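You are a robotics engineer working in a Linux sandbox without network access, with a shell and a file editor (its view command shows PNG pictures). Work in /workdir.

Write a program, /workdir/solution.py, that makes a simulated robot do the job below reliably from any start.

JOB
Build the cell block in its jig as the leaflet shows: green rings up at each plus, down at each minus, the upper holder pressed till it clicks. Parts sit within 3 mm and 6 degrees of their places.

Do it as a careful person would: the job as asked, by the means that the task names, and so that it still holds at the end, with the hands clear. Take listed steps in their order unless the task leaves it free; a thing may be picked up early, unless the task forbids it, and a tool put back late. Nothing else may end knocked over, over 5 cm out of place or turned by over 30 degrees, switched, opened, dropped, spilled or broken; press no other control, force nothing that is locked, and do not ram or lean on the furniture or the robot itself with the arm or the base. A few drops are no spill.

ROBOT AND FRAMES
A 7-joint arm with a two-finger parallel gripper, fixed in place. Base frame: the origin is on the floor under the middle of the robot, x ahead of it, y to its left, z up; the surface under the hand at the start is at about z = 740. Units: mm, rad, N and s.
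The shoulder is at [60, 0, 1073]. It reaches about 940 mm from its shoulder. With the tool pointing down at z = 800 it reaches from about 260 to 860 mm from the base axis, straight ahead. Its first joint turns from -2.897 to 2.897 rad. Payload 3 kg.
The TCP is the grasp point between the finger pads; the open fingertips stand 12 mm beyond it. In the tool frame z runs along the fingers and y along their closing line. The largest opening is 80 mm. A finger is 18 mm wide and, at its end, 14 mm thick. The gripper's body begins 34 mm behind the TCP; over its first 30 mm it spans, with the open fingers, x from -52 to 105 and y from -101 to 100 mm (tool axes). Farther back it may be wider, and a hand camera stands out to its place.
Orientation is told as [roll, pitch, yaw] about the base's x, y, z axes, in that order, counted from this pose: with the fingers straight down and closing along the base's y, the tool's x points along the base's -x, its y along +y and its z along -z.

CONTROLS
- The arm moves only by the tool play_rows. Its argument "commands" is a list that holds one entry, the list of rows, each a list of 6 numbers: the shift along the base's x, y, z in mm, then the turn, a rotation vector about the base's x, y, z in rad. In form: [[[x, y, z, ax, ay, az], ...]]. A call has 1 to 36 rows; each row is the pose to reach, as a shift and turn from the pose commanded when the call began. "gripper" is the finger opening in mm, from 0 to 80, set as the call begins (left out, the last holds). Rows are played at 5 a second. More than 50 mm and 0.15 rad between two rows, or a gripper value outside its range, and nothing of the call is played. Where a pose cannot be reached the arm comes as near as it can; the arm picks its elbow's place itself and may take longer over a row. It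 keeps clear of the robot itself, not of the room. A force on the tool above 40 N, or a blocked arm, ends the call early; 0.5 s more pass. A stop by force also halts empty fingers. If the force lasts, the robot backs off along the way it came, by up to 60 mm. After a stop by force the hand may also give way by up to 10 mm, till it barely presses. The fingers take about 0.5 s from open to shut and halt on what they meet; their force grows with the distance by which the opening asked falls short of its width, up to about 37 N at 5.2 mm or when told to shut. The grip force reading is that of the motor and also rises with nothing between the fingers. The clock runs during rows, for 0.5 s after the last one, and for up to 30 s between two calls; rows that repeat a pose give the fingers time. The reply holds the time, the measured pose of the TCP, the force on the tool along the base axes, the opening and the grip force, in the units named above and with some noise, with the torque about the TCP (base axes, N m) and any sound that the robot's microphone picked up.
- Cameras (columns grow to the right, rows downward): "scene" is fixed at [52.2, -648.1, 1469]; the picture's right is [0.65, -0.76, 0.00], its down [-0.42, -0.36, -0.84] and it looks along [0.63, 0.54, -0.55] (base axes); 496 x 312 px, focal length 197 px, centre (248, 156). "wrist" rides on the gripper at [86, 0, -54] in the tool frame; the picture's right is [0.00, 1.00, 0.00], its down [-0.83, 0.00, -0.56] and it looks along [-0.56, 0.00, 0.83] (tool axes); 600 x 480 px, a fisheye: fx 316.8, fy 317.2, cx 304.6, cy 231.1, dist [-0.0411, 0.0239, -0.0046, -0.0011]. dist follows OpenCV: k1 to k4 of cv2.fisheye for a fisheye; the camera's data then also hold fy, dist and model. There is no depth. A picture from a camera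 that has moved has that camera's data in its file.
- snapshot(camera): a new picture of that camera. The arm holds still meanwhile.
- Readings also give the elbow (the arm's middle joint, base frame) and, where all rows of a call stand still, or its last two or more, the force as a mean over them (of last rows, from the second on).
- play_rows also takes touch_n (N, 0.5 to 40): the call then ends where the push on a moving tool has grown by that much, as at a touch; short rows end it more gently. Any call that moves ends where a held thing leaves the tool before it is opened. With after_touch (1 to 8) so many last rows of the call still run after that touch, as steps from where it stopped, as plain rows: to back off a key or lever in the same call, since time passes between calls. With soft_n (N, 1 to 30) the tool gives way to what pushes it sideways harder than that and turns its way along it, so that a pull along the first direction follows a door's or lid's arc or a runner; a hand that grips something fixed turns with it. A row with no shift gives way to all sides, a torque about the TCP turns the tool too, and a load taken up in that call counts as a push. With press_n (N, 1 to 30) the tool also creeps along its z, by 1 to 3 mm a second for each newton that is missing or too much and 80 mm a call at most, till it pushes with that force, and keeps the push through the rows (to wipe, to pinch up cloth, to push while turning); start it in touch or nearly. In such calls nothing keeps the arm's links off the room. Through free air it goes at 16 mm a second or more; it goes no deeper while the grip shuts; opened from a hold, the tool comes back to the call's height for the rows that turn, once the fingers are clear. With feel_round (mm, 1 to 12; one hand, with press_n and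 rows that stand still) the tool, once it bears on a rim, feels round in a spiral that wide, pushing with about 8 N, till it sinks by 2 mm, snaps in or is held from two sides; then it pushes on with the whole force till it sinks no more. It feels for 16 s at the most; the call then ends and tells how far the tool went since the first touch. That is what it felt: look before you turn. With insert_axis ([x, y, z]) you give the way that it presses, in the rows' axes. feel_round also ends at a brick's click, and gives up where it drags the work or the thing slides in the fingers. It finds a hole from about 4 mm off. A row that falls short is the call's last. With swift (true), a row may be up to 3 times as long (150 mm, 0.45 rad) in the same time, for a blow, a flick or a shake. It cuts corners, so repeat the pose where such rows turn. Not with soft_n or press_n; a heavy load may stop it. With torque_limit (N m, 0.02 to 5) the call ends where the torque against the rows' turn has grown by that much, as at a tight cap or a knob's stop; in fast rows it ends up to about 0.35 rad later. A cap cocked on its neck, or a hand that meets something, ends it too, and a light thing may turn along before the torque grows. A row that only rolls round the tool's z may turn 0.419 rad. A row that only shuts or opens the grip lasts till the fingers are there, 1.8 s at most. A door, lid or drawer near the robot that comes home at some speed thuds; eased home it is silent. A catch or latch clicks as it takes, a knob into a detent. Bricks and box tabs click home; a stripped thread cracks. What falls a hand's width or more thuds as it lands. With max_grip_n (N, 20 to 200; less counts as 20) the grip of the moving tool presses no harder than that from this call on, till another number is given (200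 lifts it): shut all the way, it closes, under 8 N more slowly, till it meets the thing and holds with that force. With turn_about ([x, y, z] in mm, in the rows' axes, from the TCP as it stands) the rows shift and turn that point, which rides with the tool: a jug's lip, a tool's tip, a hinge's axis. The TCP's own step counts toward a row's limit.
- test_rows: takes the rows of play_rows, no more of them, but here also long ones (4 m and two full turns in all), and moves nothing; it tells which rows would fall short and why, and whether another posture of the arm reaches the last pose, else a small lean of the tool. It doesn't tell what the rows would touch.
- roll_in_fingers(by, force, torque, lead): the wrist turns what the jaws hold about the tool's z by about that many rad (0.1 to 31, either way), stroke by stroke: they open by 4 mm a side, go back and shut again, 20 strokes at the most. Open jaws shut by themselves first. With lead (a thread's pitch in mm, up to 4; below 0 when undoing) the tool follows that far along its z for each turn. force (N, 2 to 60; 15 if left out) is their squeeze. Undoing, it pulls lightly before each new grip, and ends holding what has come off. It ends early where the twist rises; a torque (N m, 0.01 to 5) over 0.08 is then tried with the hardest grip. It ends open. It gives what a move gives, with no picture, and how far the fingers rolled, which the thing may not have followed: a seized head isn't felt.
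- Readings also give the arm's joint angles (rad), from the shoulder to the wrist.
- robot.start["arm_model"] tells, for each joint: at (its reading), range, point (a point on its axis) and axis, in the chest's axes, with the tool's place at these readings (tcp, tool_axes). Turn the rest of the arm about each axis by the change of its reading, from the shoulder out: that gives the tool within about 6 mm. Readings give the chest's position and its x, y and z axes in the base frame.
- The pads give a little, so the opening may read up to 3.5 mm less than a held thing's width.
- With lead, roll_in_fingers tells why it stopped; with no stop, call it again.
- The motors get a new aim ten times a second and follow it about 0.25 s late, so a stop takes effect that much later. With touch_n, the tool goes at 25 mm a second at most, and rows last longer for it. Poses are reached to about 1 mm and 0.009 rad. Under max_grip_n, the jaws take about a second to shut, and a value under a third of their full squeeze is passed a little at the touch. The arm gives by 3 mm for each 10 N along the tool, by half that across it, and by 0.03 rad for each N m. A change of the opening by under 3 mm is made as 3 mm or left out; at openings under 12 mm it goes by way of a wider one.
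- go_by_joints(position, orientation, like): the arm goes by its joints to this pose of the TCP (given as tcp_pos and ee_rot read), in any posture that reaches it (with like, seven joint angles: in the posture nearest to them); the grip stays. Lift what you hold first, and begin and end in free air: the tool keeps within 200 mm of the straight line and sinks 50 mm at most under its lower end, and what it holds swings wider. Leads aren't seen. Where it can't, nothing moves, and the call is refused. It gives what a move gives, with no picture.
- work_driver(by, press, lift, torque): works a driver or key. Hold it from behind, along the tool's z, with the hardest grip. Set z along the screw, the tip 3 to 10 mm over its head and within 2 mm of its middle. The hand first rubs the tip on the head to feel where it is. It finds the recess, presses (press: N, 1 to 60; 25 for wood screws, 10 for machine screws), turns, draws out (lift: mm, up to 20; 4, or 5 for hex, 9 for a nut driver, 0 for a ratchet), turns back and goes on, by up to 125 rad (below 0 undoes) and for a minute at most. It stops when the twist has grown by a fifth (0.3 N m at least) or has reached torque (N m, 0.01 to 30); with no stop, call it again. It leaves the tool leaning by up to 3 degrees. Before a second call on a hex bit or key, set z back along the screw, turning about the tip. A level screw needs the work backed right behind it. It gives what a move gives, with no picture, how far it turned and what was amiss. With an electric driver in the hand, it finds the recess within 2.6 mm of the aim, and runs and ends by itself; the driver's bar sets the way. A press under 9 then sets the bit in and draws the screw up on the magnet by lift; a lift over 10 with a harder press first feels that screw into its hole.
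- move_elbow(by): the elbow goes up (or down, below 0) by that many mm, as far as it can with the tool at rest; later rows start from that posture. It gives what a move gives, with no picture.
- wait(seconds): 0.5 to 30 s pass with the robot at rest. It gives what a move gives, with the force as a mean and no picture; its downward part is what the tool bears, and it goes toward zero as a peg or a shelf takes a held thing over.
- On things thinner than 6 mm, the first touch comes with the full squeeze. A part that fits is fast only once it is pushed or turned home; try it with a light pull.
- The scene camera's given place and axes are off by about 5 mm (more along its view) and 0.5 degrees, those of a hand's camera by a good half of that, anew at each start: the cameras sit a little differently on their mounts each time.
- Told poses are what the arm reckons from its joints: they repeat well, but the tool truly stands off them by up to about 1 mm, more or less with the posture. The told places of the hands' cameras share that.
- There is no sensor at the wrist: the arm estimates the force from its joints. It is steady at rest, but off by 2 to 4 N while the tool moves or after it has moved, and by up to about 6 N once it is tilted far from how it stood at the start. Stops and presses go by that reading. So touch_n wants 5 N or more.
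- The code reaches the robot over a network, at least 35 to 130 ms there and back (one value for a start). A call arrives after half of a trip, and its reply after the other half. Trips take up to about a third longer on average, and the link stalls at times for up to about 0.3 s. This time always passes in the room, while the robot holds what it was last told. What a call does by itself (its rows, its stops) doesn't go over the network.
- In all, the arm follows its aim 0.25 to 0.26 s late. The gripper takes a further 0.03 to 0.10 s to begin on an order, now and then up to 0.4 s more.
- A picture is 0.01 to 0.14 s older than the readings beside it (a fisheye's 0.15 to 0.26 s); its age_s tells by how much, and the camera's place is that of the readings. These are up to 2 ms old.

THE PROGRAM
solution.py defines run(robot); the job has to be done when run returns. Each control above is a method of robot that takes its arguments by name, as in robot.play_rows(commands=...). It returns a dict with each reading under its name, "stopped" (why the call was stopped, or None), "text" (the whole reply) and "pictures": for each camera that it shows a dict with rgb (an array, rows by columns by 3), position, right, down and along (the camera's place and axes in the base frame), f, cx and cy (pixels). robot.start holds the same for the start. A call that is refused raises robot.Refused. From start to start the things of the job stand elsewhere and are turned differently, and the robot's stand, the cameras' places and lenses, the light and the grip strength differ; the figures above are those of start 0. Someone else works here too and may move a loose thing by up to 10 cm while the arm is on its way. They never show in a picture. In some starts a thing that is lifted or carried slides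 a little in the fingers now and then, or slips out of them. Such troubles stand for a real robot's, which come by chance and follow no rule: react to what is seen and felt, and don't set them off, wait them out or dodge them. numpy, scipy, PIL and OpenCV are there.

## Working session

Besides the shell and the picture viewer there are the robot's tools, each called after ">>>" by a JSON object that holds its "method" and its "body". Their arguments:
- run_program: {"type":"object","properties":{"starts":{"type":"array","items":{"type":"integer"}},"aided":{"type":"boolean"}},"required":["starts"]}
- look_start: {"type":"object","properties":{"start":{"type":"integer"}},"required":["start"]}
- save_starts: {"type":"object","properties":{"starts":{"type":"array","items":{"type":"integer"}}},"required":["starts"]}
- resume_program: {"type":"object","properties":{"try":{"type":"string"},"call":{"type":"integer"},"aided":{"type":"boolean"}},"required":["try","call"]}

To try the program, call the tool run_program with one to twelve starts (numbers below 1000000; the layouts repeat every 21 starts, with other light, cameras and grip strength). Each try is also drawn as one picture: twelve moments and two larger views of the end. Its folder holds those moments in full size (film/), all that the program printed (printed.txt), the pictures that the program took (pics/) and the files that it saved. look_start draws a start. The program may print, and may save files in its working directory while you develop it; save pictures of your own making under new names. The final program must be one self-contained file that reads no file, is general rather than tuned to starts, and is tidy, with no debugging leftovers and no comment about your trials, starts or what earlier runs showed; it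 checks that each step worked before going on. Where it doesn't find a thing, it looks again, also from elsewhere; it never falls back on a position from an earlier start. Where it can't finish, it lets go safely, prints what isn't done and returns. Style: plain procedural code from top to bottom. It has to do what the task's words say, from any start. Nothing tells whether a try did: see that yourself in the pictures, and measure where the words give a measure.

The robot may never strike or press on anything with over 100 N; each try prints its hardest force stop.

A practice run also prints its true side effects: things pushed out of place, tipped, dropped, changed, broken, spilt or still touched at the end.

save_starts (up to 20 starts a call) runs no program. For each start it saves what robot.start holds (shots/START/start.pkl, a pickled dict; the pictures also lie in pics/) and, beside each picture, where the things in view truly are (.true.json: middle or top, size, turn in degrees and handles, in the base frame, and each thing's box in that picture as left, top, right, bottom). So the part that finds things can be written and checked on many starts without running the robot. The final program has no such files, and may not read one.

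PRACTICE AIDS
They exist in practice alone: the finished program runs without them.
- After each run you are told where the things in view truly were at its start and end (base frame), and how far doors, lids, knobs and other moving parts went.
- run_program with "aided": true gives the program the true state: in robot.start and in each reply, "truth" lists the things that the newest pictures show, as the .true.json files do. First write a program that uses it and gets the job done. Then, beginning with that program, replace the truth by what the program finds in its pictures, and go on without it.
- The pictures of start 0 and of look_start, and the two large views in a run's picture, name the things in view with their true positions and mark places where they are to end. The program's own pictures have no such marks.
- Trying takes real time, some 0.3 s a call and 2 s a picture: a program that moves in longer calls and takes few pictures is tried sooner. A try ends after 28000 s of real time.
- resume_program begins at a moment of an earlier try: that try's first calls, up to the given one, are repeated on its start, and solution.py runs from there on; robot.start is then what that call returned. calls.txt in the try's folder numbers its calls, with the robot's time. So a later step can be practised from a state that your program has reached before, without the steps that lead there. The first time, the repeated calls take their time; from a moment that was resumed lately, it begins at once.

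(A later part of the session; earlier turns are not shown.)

```bash
cd /workdir; cat dev/fit.py dev/m_jig.py dev/mont.py dev/show.py dev/ex1.py dev/reach.py
```

```text
from lib import *
from scipy.optimize import least_squares
from scipy.ndimage import gaussian_filter1d
def corrected(p, c):
    """camera p shifted by c[:3] (own axes, mm) and turned by c[3:6] (deg)"""
    A = cam_axes(p); U,_,V=np.linalg.svd(A); A=U@V
    B = Rot.from_rotvec(np.radians(c[3:6])).as_matrix().T @ A
    q = dict(p); q['position'] = np.array(p['position']) + np.array(c[:3]) @ A
    q['right'], q['down'], q['along'] = B
    return q
def seg(a, b, n, trim=0.08):
    a, b = np.array(a, float), np.array(b, float); t = np.linspace(trim, 1 - trim, n)[:, None]
    return a + (b - a) * t, np.tile((b - a) / np.linalg.norm(b - a), (n, 1))
def rect(x0, x1, y0, y1, z, nx, ny, trim=0.12):
    c = [(x0, y0, z), (x1, y0, z), (x1, y1, z), (x0, y1, z)]
    s = [seg(c[i], c[(i + 1) % 4], (nx, ny)[i % 2], trim) for i in range(4) if (nx, ny)[i % 2]]
    return np.vstack([a for a, b in s]), np.vstack([b for a, b in s])
def circ(x, y, z, r, n):
    a = (np.arange(n) + .5) * 2 * np.pi / n
    return np.stack([x + r * np.cos(a), y + r * np.sin(a), z + 0 * a], 1), np.stack([-np.sin(a), np.cos(a), 0 * a], 1)
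def place(P, pose):
    c, s = np.cos(np.radians(pose[3])), np.sin(np.radians(pose[3]))
    return P @ np.array([[c, s, 0], [-s, c, 0], [0, 0, 1]]) + pose[:3]
def profiles(p, uv, nr, reach):
    s = np.arange(-reach - 2, reach + 2.01, .25); tg = np.stack([-nr[:, 1], nr[:, 0]], 1); out = 0
    im = p['rgb'].astype(np.float32)
    for k in (-1, 0, 1):
        m = (uv[:, None] + s[None, :, None] * nr[:, None] + k * tg[:, None]).astype(np.float32)
        out = out + cv2.remap(im, m[..., 0], m[..., 1], cv2.INTER_CUBIC) / 3
    return s, out
def measure(p, P, T, W, reach, ridge=None):
    """W: colour weights; the weighted signal falls from the left of the tangent (inside) to its right. zeros = any"""
    uv = project(p, P); tg = project(p, P + .1 * T) - uv; tg /= np.linalg.norm(tg, axis=1, keepdims=True)
    nr = np.stack([-tg[:, 1], tg[:, 0]], 1)
    s, pr = profiles(p, uv, nr, reach)
    g = gaussian_filter1d(pr, 2.5, axis=1, order=1) * 4
    resp = np.where(np.abs(W).sum(1)[:, None] > 0, -(g * W[:, None]).sum(2), np.linalg.norm(g, axis=2))
    if ridge is not None:
        resp = np.where(ridge[:, None], -(gaussian_filter1d(pr, 4, axis=1, order=2) * 16 * W[:, None]).sum(2), resp)
    k = np.argmax(resp[:, 8:-8], 1) + 8; i = np.arange(len(k)); a, b, c = resp[i, k - 1], resp[i, k], resp[i, k + 1]
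    off = s[k] + .25 * .5 * (a - c) / np.minimum(a - 2 * b + c, -1e-6)
    ok = (b >= a) & (b >= c) & (b > 1) & (uv[:, 0] > 5) & (uv[:, 0] < 595) & (uv[:, 1] > 5) & (uv[:, 1] < 475) & ((uv[:, 1] < 310) | (abs(uv[:, 0] - 300) < 95) & (uv[:, 1] < 430))
    return uv + off[:, None] * nr, nr, ok, b
def fitall(pics, model, par, free, reaches=(6, 3, 2, 1.5), cal=None, verbose=True):
    par = dict(par)
    def cams(q): return [corrected(p, [q.get(f'c{i}', 0) for i in range(6)] if cal is None else cal) for p in pics]
    for reach in reaches:
        M = []
        for p in cams(par):
            P, T, W, rd, vis = model(par, p['position']); m = measure(p, P, T, W, reach, rd); M.append((m[0], m[1], m[2] & vis))
        def res(x):
            q = dict(par); q.update(zip(free, x))
            return np.concatenate([((project(p, model(q, p['position'])[0]) - m[0]) * m[1]).sum(1)[m[2]] for p, m in zip(cams(q), M)])
        r = least_squares(res, [par[k] for k in free], loss='cauchy', f_scale=reach / 5, diff_step=None)
        par.update(zip(free, r.x))
    if verbose: print('n', len(r.fun), 'mad', np.median(abs(r.fun)).round(3), {k: round(float(par[k]), 2) for k in free})
    return par
def overlay(p, P, sc=3, g=.6, pad=15, vis=None):
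    uv = project(p, P); x0, y0 = np.maximum(uv.min(0) - pad, 0).astype(int); x1, y1 = np.minimum(uv.max(0) + pad, [600, 480]).astype(int)
    im = (255 * (p['rgb'][y0:y1, x0:x1, ::-1] / 255.) ** g).astype(np.uint8)
    im = cv2.resize(im, None, fx=sc, fy=sc, interpolation=cv2.INTER_CUBIC)
    for k, (u, v) in enumerate(uv):
        if vis is None or vis[k]: cv2.circle(im, (int(((u - x0 + .5) * sc - .5) * 16), int(((v - y0 + .5) * sc - .5) * 16)), 16, (0, 0, 255), -1, cv2.LINE_AA, 4)
    return im
def tile(ims, cols, path='dev/a.png'):
    h = max(i.shape[0] for i in ims); w = max(i.shape[1] for i in ims)
    ims = [np.pad(i, ((0, h - i.shape[0]), (0, w - i.shape[1]), (0, 0))) for i in ims]
    while len(ims) % cols: ims.append(np.zeros_like(ims[0]))
    cv2.imwrite(path, np.vstack([np.hstack(ims[i:i + cols]) for i in range(0, len(ims), cols)]))
def join(parts, pose):
    P = np.vstack([a[0][0] for a in parts]); T = np.vstack([a[0][1] for a in parts])
    W = np.vstack([np.tile(np.array(a[1], float), (len(a[0][0]), 1)) for a in parts])
    rd = np.concatenate([np.full(len(a[0][0]), len(a) > 3 and a[3]) for a in parts])
    vis = np.concatenate([np.broadcast_to(a[2] if len(a) > 2 else True, len(a[0][0])) for a in parts])
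    return place(P, pose), place(T, [0, 0, 0, pose[3]]), W, rd, vis
def local(cam, pose):
    return place(np.array(cam) - pose[:3], [0, 0, 0, -pose[3]])
def facing(e, c):
    """the wall under a counter-clockwise edge faces the camera"""
    P, T = e; n = np.stack([T[:, 1], -T[:, 0]], 1); d = c - P
    return (d[:, :2] * n).sum(1) / np.linalg.norm(d, axis=1)
import sys; sys.path.insert(0,'dev')
from fit import *
L=pickle.load(open('dev/v5.pkl','rb')); pics=[p for t,p in L if t=='jig']
def jig(q,cam):
    pose=np.array([q['x'],q['y'],q['z'],q['yaw']]); c=local(cam,pose); parts=[]
    e=rect(-q['hl'],q['hl'],q['v0'],q['v1'],0,16,10); f=facing(e,c)
    parts.append((e,(1,0,0),f<0))
    e=rect(-q['hl'],q['hl'],q['v0'],q['v1'],-q['t'],16,10); f=facing(e,c)
    parts.append((e,(1,-1,0),f>0.3))
    for s in (-1,1): parts.append((seg((s*q['sl'],-52-6*s,0),(s*q['sl'],-52+6*s,0),4),(1,1,1)))
    parts.append((seg((25,q['s1'],0),(-25,q['s1'],0),8),(1,1,1)))
    for i in range(6):
        u=(i-2.5)*q['pitch']+q['mu']; v=q['mv']; a=q['ma']; b=q['mb']
        if i%2: parts.append((rect(u-a,u+a,v-b,v+b,0,4,1,.3 ),(0,-1,-1), np.array([1,1,1,1,0,1,1,1,1,0],bool)))
        else:
            for k in (-1,1):
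                parts.append((rect(u+k*4.5-1,u+k*4.5+1,v-b,v+b,0,1,0,.5),(0,-1,-1)))
                parts.append((rect(u-b,u+b,v+k*4.5-1,v+k*4.5+1,0,0,1,.5),(0,-1,-1)))
    O=(1,0,-1)
    bl=[(-q['b1'],-q['b0'],q['bi'],q['bo']),(q['b0'],q['b1'],q['bi'],q['bo']),(-q['b1'],-q['b0'],-q['bo'],-q['bi']),(q['b0'],q['b1'],-q['bo'],-q['bi']),(q['ei'],q['eo'],-q['ew'],q['ew']),(-q['eo'],-q['ei'],-q['ew'],q['ew'])]
    for k,b in enumerate(bl):
        n=(5,2) if k<4 else (2,5)
        e=rect(*b,0,*n,.3); parts.append((e,O,facing(e,c)>0.15))
        b=list(b); ch=q['ch']
        if k<2: b[2]+=ch
        elif k<4: b[3]-=ch
        elif k==4: b[0]+=q['che']
        else: b[1]-=q['che']
        e=rect(*b,q['bh'],*n,.3); parts.append((e,O,facing(e,c)<-0.15))
    return join(parts,pose)
if __name__=='__main__':
    par=dict(x=603,y=147,z=748,yaw=-90,hl=113.7,v0=-62,v1=53,t=8,sl=78,s1=-43.5,pitch=24.5,mu=0,mv=-52.3,ma=7,mb=1.3,b0=41,b1=73,bi=31,bo=39,ei=84,eo=94,ew=14,bh=10,ch=1,che=1,**{f'c{i}':0 for i in range(6)})
    C=[f'c{i}' for i in range(6)]
    par=fitall(pics,jig,par,['x','y','yaw']+C,(12,8,5))
    par=fitall(pics,jig,par,[k for k in par if k not in('ma','mu')],(4,3,2,1.5))
    pickle.dump(par,open('dev/jig.pkl','wb'))
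    cal=[par[k] for k in C]
    for p in pics: fitall([p],jig,par,['x','y','z','yaw'],(2,1.5),cal=cal)
    ims=[]
    for i in (2,8):
        p=corrected(pics[i],cal); m=jig(par,p['position']); ims.append(overlay(p,m[0],3.5,1,vis=m[4]))
    tile(ims,1)
import sys,cv2,numpy as np
out=sys.argv[1]; cols=int(sys.argv[2]); sc=float(sys.argv[3]); fs=sys.argv[4:]
ims=[]
for f in fs:
    im=cv2.resize(cv2.imread(f),None,fx=sc,fy=sc,interpolation=cv2.INTER_CUBIC)
    cv2.putText(im,f.split('/')[-1],(5,18),0,0.6,(0,0,255),2); ims.append(im)
while len(ims)%cols: ims.append(np.zeros_like(ims[0]))
cv2.imwrite(out,np.vstack([np.hstack(ims[i:i+cols]) for i in range(0,len(ims),cols)]))
import sys,pickle,cv2,numpy as np
L=pickle.load(open(sys.argv[1],'rb')); idx=eval(sys.argv[2]); cols=int(sys.argv[3]); sc=float(sys.argv[4]); g=float(sys.argv[5]) if len(sys.argv)>5 else 1
crop=eval(sys.argv[6]) if len(sys.argv)>6 else (0,0,600,480)
ims=[]
for i in idx:
    im=L[i][1]['rgb'][crop[1]:crop[3],crop[0]:crop[2],::-1]
    im=(255*(im/255.)**g).astype(np.uint8)
    im=cv2.resize(im,None,fx=sc,fy=sc,interpolation=cv2.INTER_CUBIC)
    cv2.putText(im,f'{i} {L[i][0]}',(5,18),0,0.6,(0,0,255),2); ims.append(im)
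while len(ims)%cols: ims.append(np.zeros_like(ims[0]))
cv2.imwrite('dev/a.png',np.vstack([np.hstack(ims[i:i+cols]) for i in range(0,len(ims),cols)]))
import builtins
def run(robot):
    init(robot); L=[('start',robot.start['pictures']['wrist'])]; TR={}
    def keep(tag):
        r=robot.snapshot(camera='wrist'); q=r['pictures']['wrist']; q['opening']=S['r']['opening']; L.append((tag,q))
        for t in r['truth']: TR[(t['name'],tuple(t['centre']))]=t
    for t in robot.start['truth']: TR[(t['name'],tuple(t['centre']))]=t
    h=[t for t in TR.values() if 'lower' in t['name']][0]['centre']
    a0=np.degrees(np.arctan2(h[1],h[0]-60))-(9 if h[1]>0 else 12)
    for r,z,pitch,azs in ((440,1030,5,(-50,-17,17,45)),(720,1020,5,(36,12,-12,-36))):
        for a in azs:
            a=a+a0
            go([60+r*np.cos(np.radians(a)),r*np.sin(np.radians(a)),z],ori(a,pitch),hold=2); keep('survey')
    pickle.dump((L,list(TR.values())),open('views.pkl','wb'))
import sys; sys.path.insert(0,'dev')
from lib import *
SH=np.array([60,0,1073.])
def stretch(p,z):
    f=p-207*z-SH; a=f@z; return np.hypot(a,np.linalg.norm(f-a*z)-88)
T={}
for s in range(20):
    seen={}
    for c in ['scene','wrist']:
        for t in json.load(open(f'shots/{s}/pics/000_{c}.true.json'))['things']: seen[(t['name'],tuple(t['centre']))]=t
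    T[s]=list(seen.values())
    b=[t for t in T[s] if 'board' in t['name']][0]; y=np.radians(b['yaw']); d=np.array([np.cos(y),np.sin(y),0]); c=np.array(b['centre'])
    if d@(c-SH)<0: d=-d
    out=[]
    for off in (0,30,60):
        out.append([int(stretch(np.array([c[0],c[1],812])-off*d,d*np.sin(np.radians(t))+[0,0,-np.cos(np.radians(t))])) for t in (0,15,30,45)])
    cs=sorted([(int(np.hypot(t['centre'][0]-60,t['centre'][1])),t['tilt'],int(t['centre'][2])) for t in T[s] if 'cell' in t['name']])[::-1]
    h=[t for t in T[s] if 'lower' in t['name']][0]
    print(s,out,cs[:3],len(cs),sum(c[1]==0 for c in cs),sum(c[2]==775 for c in cs),'low',int(np.hypot(h['centre'][0]-60,h['centre'][1])), 'ni',[int(np.hypot(t['centre'][0]-60,t['centre'][1])) for t in T[s] if 'nickel' in t['name']])
pickle.dump(T,open('dev/truth.pkl','wb'))
```

```bash
cd /workdir; python dev/show.py <(python -c "
import pickle,sys
L,T=pickle.load(open('runs/008_start13/views.pkl','rb')); sys.stdout.buffer.write(pickle.dumps(L))") "range(9)" 3 1 0.8; python -c "
import pickle
L,T=pickle.load(open('runs/008_start13/views.pkl','rb'))
for t in T: print({k:v for k,v in t.items() if k in ('name','centre','yaw','tilt','size')})
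print(L[1][1].keys())
"
```

```text
{'name': 'black lower holder', 'centre': [753.0, 192.0, 776.0], 'size': [166.0, 60.0, 73.0], 'yaw': 137.0, 'tilt': 0}
{'name': 'green sensing board', 'centre': [582.0, 568.0, 781.0], 'size': [154.0, 7.0, 66.0], 'yaw': -15.0, 'tilt': 0}
{'name': 'banded cell', 'centre': [833.0, -191.0, 775.0], 'size': [21.0, 21.0, 70.0], 'yaw': 150.0, 'tilt': 0}
{'name': 'banded cell', 'centre': [669.0, -203.0, 781.0], 'size': [21.0, 21.0, 70.0], 'yaw': -24.0, 'tilt': 0}
{'name': 'banded cell', 'centre': [717.0, -247.0, 781.0], 'size': [21.0, 21.0, 70.0], 'yaw': 117.0, 'tilt': 180}
{'name': 'banded cell', 'centre': [671.0, -249.0, 781.0], 'size': [21.0, 21.0, 70.0], 'yaw': 70.0, 'tilt': 180}
{'name': 'banded cell', 'centre': [763.0, -141.0, 775.0], 'size': [21.0, 21.0, 70.0], 'yaw': -11.0, 'tilt': 0}
{'name': 'banded cell', 'centre': [637.0, 318.0, 775.0], 'size': [21.0, 21.0, 70.0], 'yaw': 84.0, 'tilt': 0}
{'name': 'banded cell', 'centre': [667.0, -157.0, 781.0], 'size': [21.0, 21.0, 70.0], 'yaw': -118.0, 'tilt': 180}
{'name': 'banded cell', 'centre': [738.0, 332.0, 781.0], 'size': [21.0, 21.0, 70.0], 'yaw': -170.0, 'tilt': 180}
{'name': 'banded cell', 'centre': [811.0, 392.0, 775.0], 'size': [21.0, 21.0, 70.0], 'yaw': 56.0, 'tilt': 0}
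{'name': 'banded cell', 'centre': [655.0, 474.0, 750.0], 'size': [21.0, 21.0, 70.0], 'yaw': 47.0, 'tilt': 90}
{'name': 'banded cell', 'centre': [694.0, 380.0, 781.0], 'size': [21.0, 21.0, 70.0], 'yaw': 49.0, 'tilt': 180}
{'name': 'banded cell', 'centre': [742.0, 424.0, 781.0], 'size': [21.0, 21.0, 70.0], 'yaw': 2.0, 'tilt': 180}
{'name': 'tabbed nickel plate', 'centre': [813.0, 22.0, 750.0], 'size': [45.0, 54.0, 20.0], 'yaw': -73.0, 'tilt': 0}
{'name': 'tabbed nickel plate', 'centre': [575.0, -274.0, 750.0], 'size': [45.0, 54.0, 20.0], 'yaw': 110.0, 'tilt': 0}
dict_keys(['position', 'right', 'down', 'along', 'f', 'cx', 'cy', 'fy', 'dist', 'model', 'age_s', 'rgb', 'opening'])
```

View /workdir/dev/a.png

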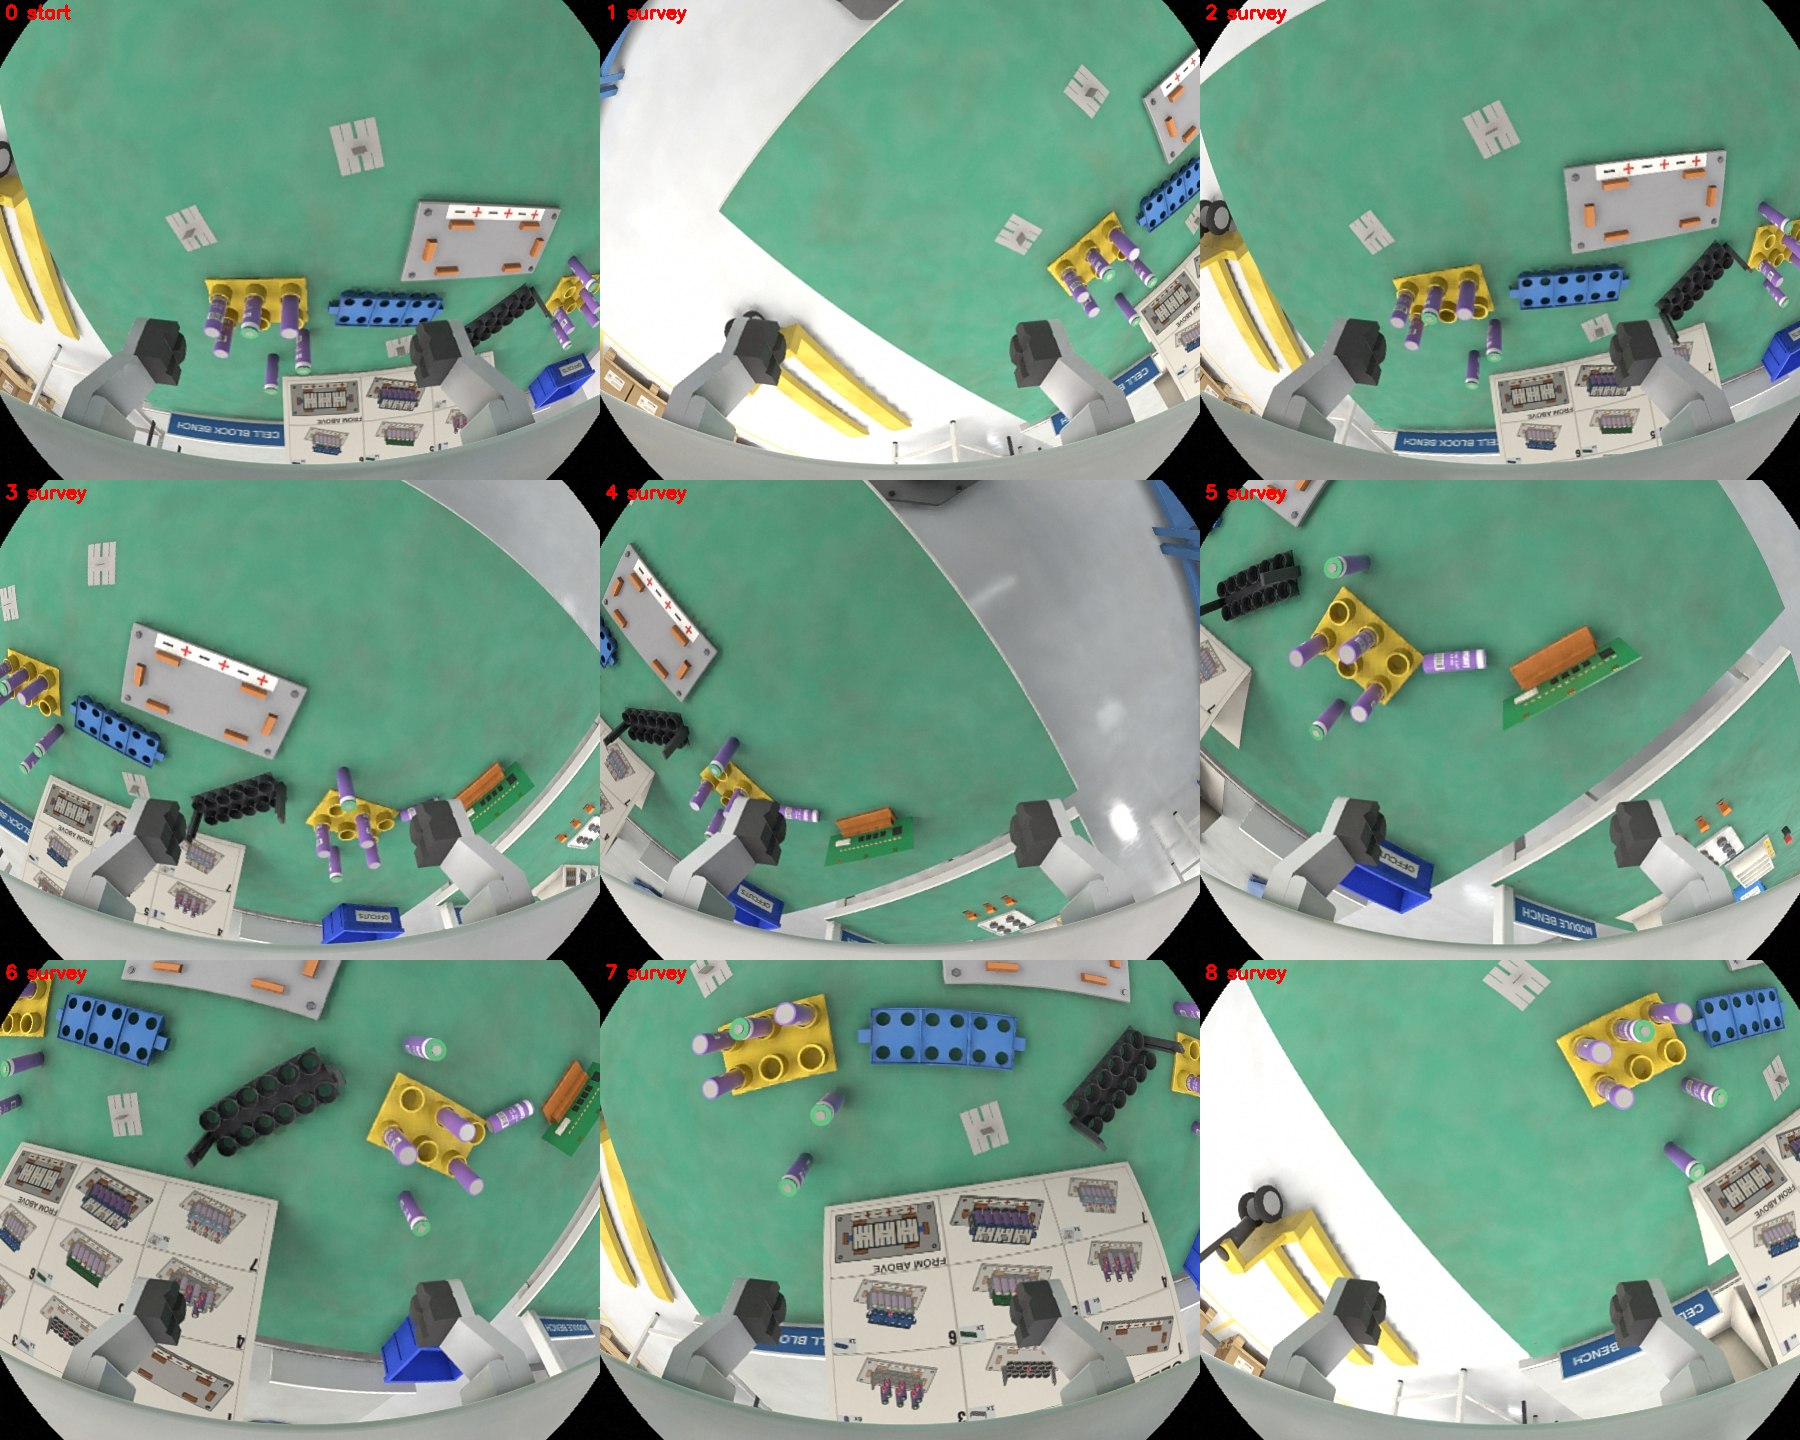

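```bash
cd /workdir; mkdir -p src; cat > src/a_head.py <<'E'
"""Build a 2 x 6 cell block in its jig, guided by the hand camera.

Lengths are in mm. A pose is a 4 x 4 matrix in the base frame.
"""
import cv2
import numpy as np
from scipy.ndimage import gaussian_filter1d, maximum_filter, uniform_filter1d
from scipy.spatial.transform import Rotation

TABLE = 740.0
SHOULDER = np.array([60.0, 0.0, 1073.0])
FINGERS_DOWN = np.diag([-1.0, 1.0, -1.0])

# What the program knows: the robot, its last reading, the pose last commanded,
# the correction of the camera's mount, and the things on the bench.
S = {}


class Trouble(Exception):
    """A step did not work."""


# ---------------------------------------------------------------- poses

def pose(position=(0, 0, 0), rotation=np.eye(3)):
    T = np.eye(4)
    T[:3, :3], T[:3, 3] = rotation, position
    return T


def turn(axis, degrees):
    return Rotation.from_euler(axis, degrees, degrees=True).as_matrix()


def flat(x, y, z, yaw=0.0):
    return pose((x, y, z), turn('z', yaw))


def nudge(step):
    """The pose of a shift (mm) and a rotation vector (degrees)."""
    return pose(step[:3], Rotation.from_rotvec(np.radians(step[3:])).as_matrix())


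def as_step(T):
    return np.r_[T[:3, 3], np.degrees(Rotation.from_matrix(T[:3, :3]).as_rotvec())]


def inv(T):
    return np.linalg.inv(T)


def move(T, points):
    return np.asarray(points, float) @ T[:3, :3].T + T[:3, 3]


def raised(T, height):
    return pose((0, 0, height)) @ T


def yaw_of(T):
    return np.degrees(np.arctan2(T[1, 0], T[0, 0]))


def wrap(degrees, period=360):
    return (degrees + period / 2) % period - period / 2


def bearing(point):
    return np.degrees(np.arctan2(point[1] - SHOULDER[1], point[0] - SHOULDER[0]))


def radius(point):
    return np.hypot(point[0] - SHOULDER[0], point[1] - SHOULDER[1])


def polar(distance, azimuth, z):
    a = np.radians(azimuth)
    return np.array([SHOULDER[0] + distance * np.cos(a), SHOULDER[1] + distance * np.sin(a), z])


def unit(v):
    return v / (np.linalg.norm(v, axis=-1, keepdims=True) + 1e-12)

E
cat > src/b_pics.py <<'E'

# ---------------------------------------------------------------- pictures

# Colour classes, one bit each, so that they can be joined with |.
MAT, PURPLE, BLUE, ORANGE, YELLOW, RED, BLACK, GREY, PCB, HIDDEN = (1 << i for i in range(10))
MAT_RGB = np.array([74.0, 140.0, 109.0])


def balance(rgb):
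    """Scale the colours so that the bench mat looks the same in any light."""
    r, g, b = rgb[::4, ::4].reshape(-1, 3).T + 1.0
    mat = (g > 50) & (abs(r / g - 0.53) < 0.16) & (abs(b / g - 0.78) < 0.16)
    if mat.sum() > 400:
        S['gain'] = MAT_RGB / np.median(np.c_[r, g, b][mat], axis=0)
    return (rgb * S.get('gain', 1.0)).astype(np.float32)


def classify(rgb):
    h, s, v = cv2.split(cv2.cvtColor(cv2.GaussianBlur(rgb, (0, 0), 0.6), cv2.COLOR_RGB2HSV))
    rules = [((v < 62) & (s * v < 17), BLACK),
             (s < 0.2, GREY),
             ((h > 243) & (h < 320), PURPLE),
             ((h > 195) & (h <= 243), BLUE),
             ((h >= 320) | (h < 10), RED),
             (h < 36, ORANGE),
             (h < 75, YELLOW),
             ((s > 0.6) & (h < 152), PCB)]
    return np.select(*zip(*rules), MAT).astype(np.uint16)

E
cat > dev/ld.py <<'E'
import glob, pickle, sys, os
os.chdir('/workdir')
for f in sorted(glob.glob('/workdir/src/*.py')): exec(compile(open(f).read(), f, 'exec'), globals())
PAL={MAT:(60,110,60),PURPLE:(200,0,200),BLUE:(255,80,0),ORANGE:(0,140,255),YELLOW:(0,255,255),RED:(0,0,255),BLACK:(0,0,0),GREY:(200,200,200),PCB:(0,255,0),HIDDEN:(90,60,60)}
def paint(l):
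    o=np.zeros(l.shape+(3,),np.uint8)
    for k,c in PAL.items(): o[l==k]=c
    return o
def tile(ims, cols, path='dev/a.png'):
    ims=[i if i.ndim==3 else np.dstack([i]*3) for i in ims]
    h = max(i.shape[0] for i in ims); w = max(i.shape[1] for i in ims)
    ims = [np.pad(i, ((0, h - i.shape[0]), (0, w - i.shape[1]), (0, 0))) for i in ims]
    while len(ims) % cols: ims.append(np.zeros_like(ims[0]))
    cv2.imwrite(path, np.vstack([np.hstack(ims[i:i + cols]) for i in range(0, len(ims), cols)]))
E
cat > dev/t1.py <<'E'
exec(open('/workdir/dev/ld.py').read())
ims=[]
for s,i in ((13,5),(2,6),(15,6),(17,7),(2,3),(17,5)):
    L,T=pickle.load(open(f'runs/008_start{s}/views.pkl','rb'))
    rgb=balance(L[i][1]['rgb']); print(S['gain'])
    ims.append(paint(classify(rgb)))
tile(ims,3)
E
python dev/t1.py
```

```text
[1.         1.03703704 1.03809524]
[0.94871795 1.02941176 1.05825243]
[1.23333333 1.23893805 1.17204301]
[0.86046512 0.83333333 0.77857143]
[0.85057471 0.91503268 0.94782609]
[0.90243902 0.8974359  0.82575758]
```

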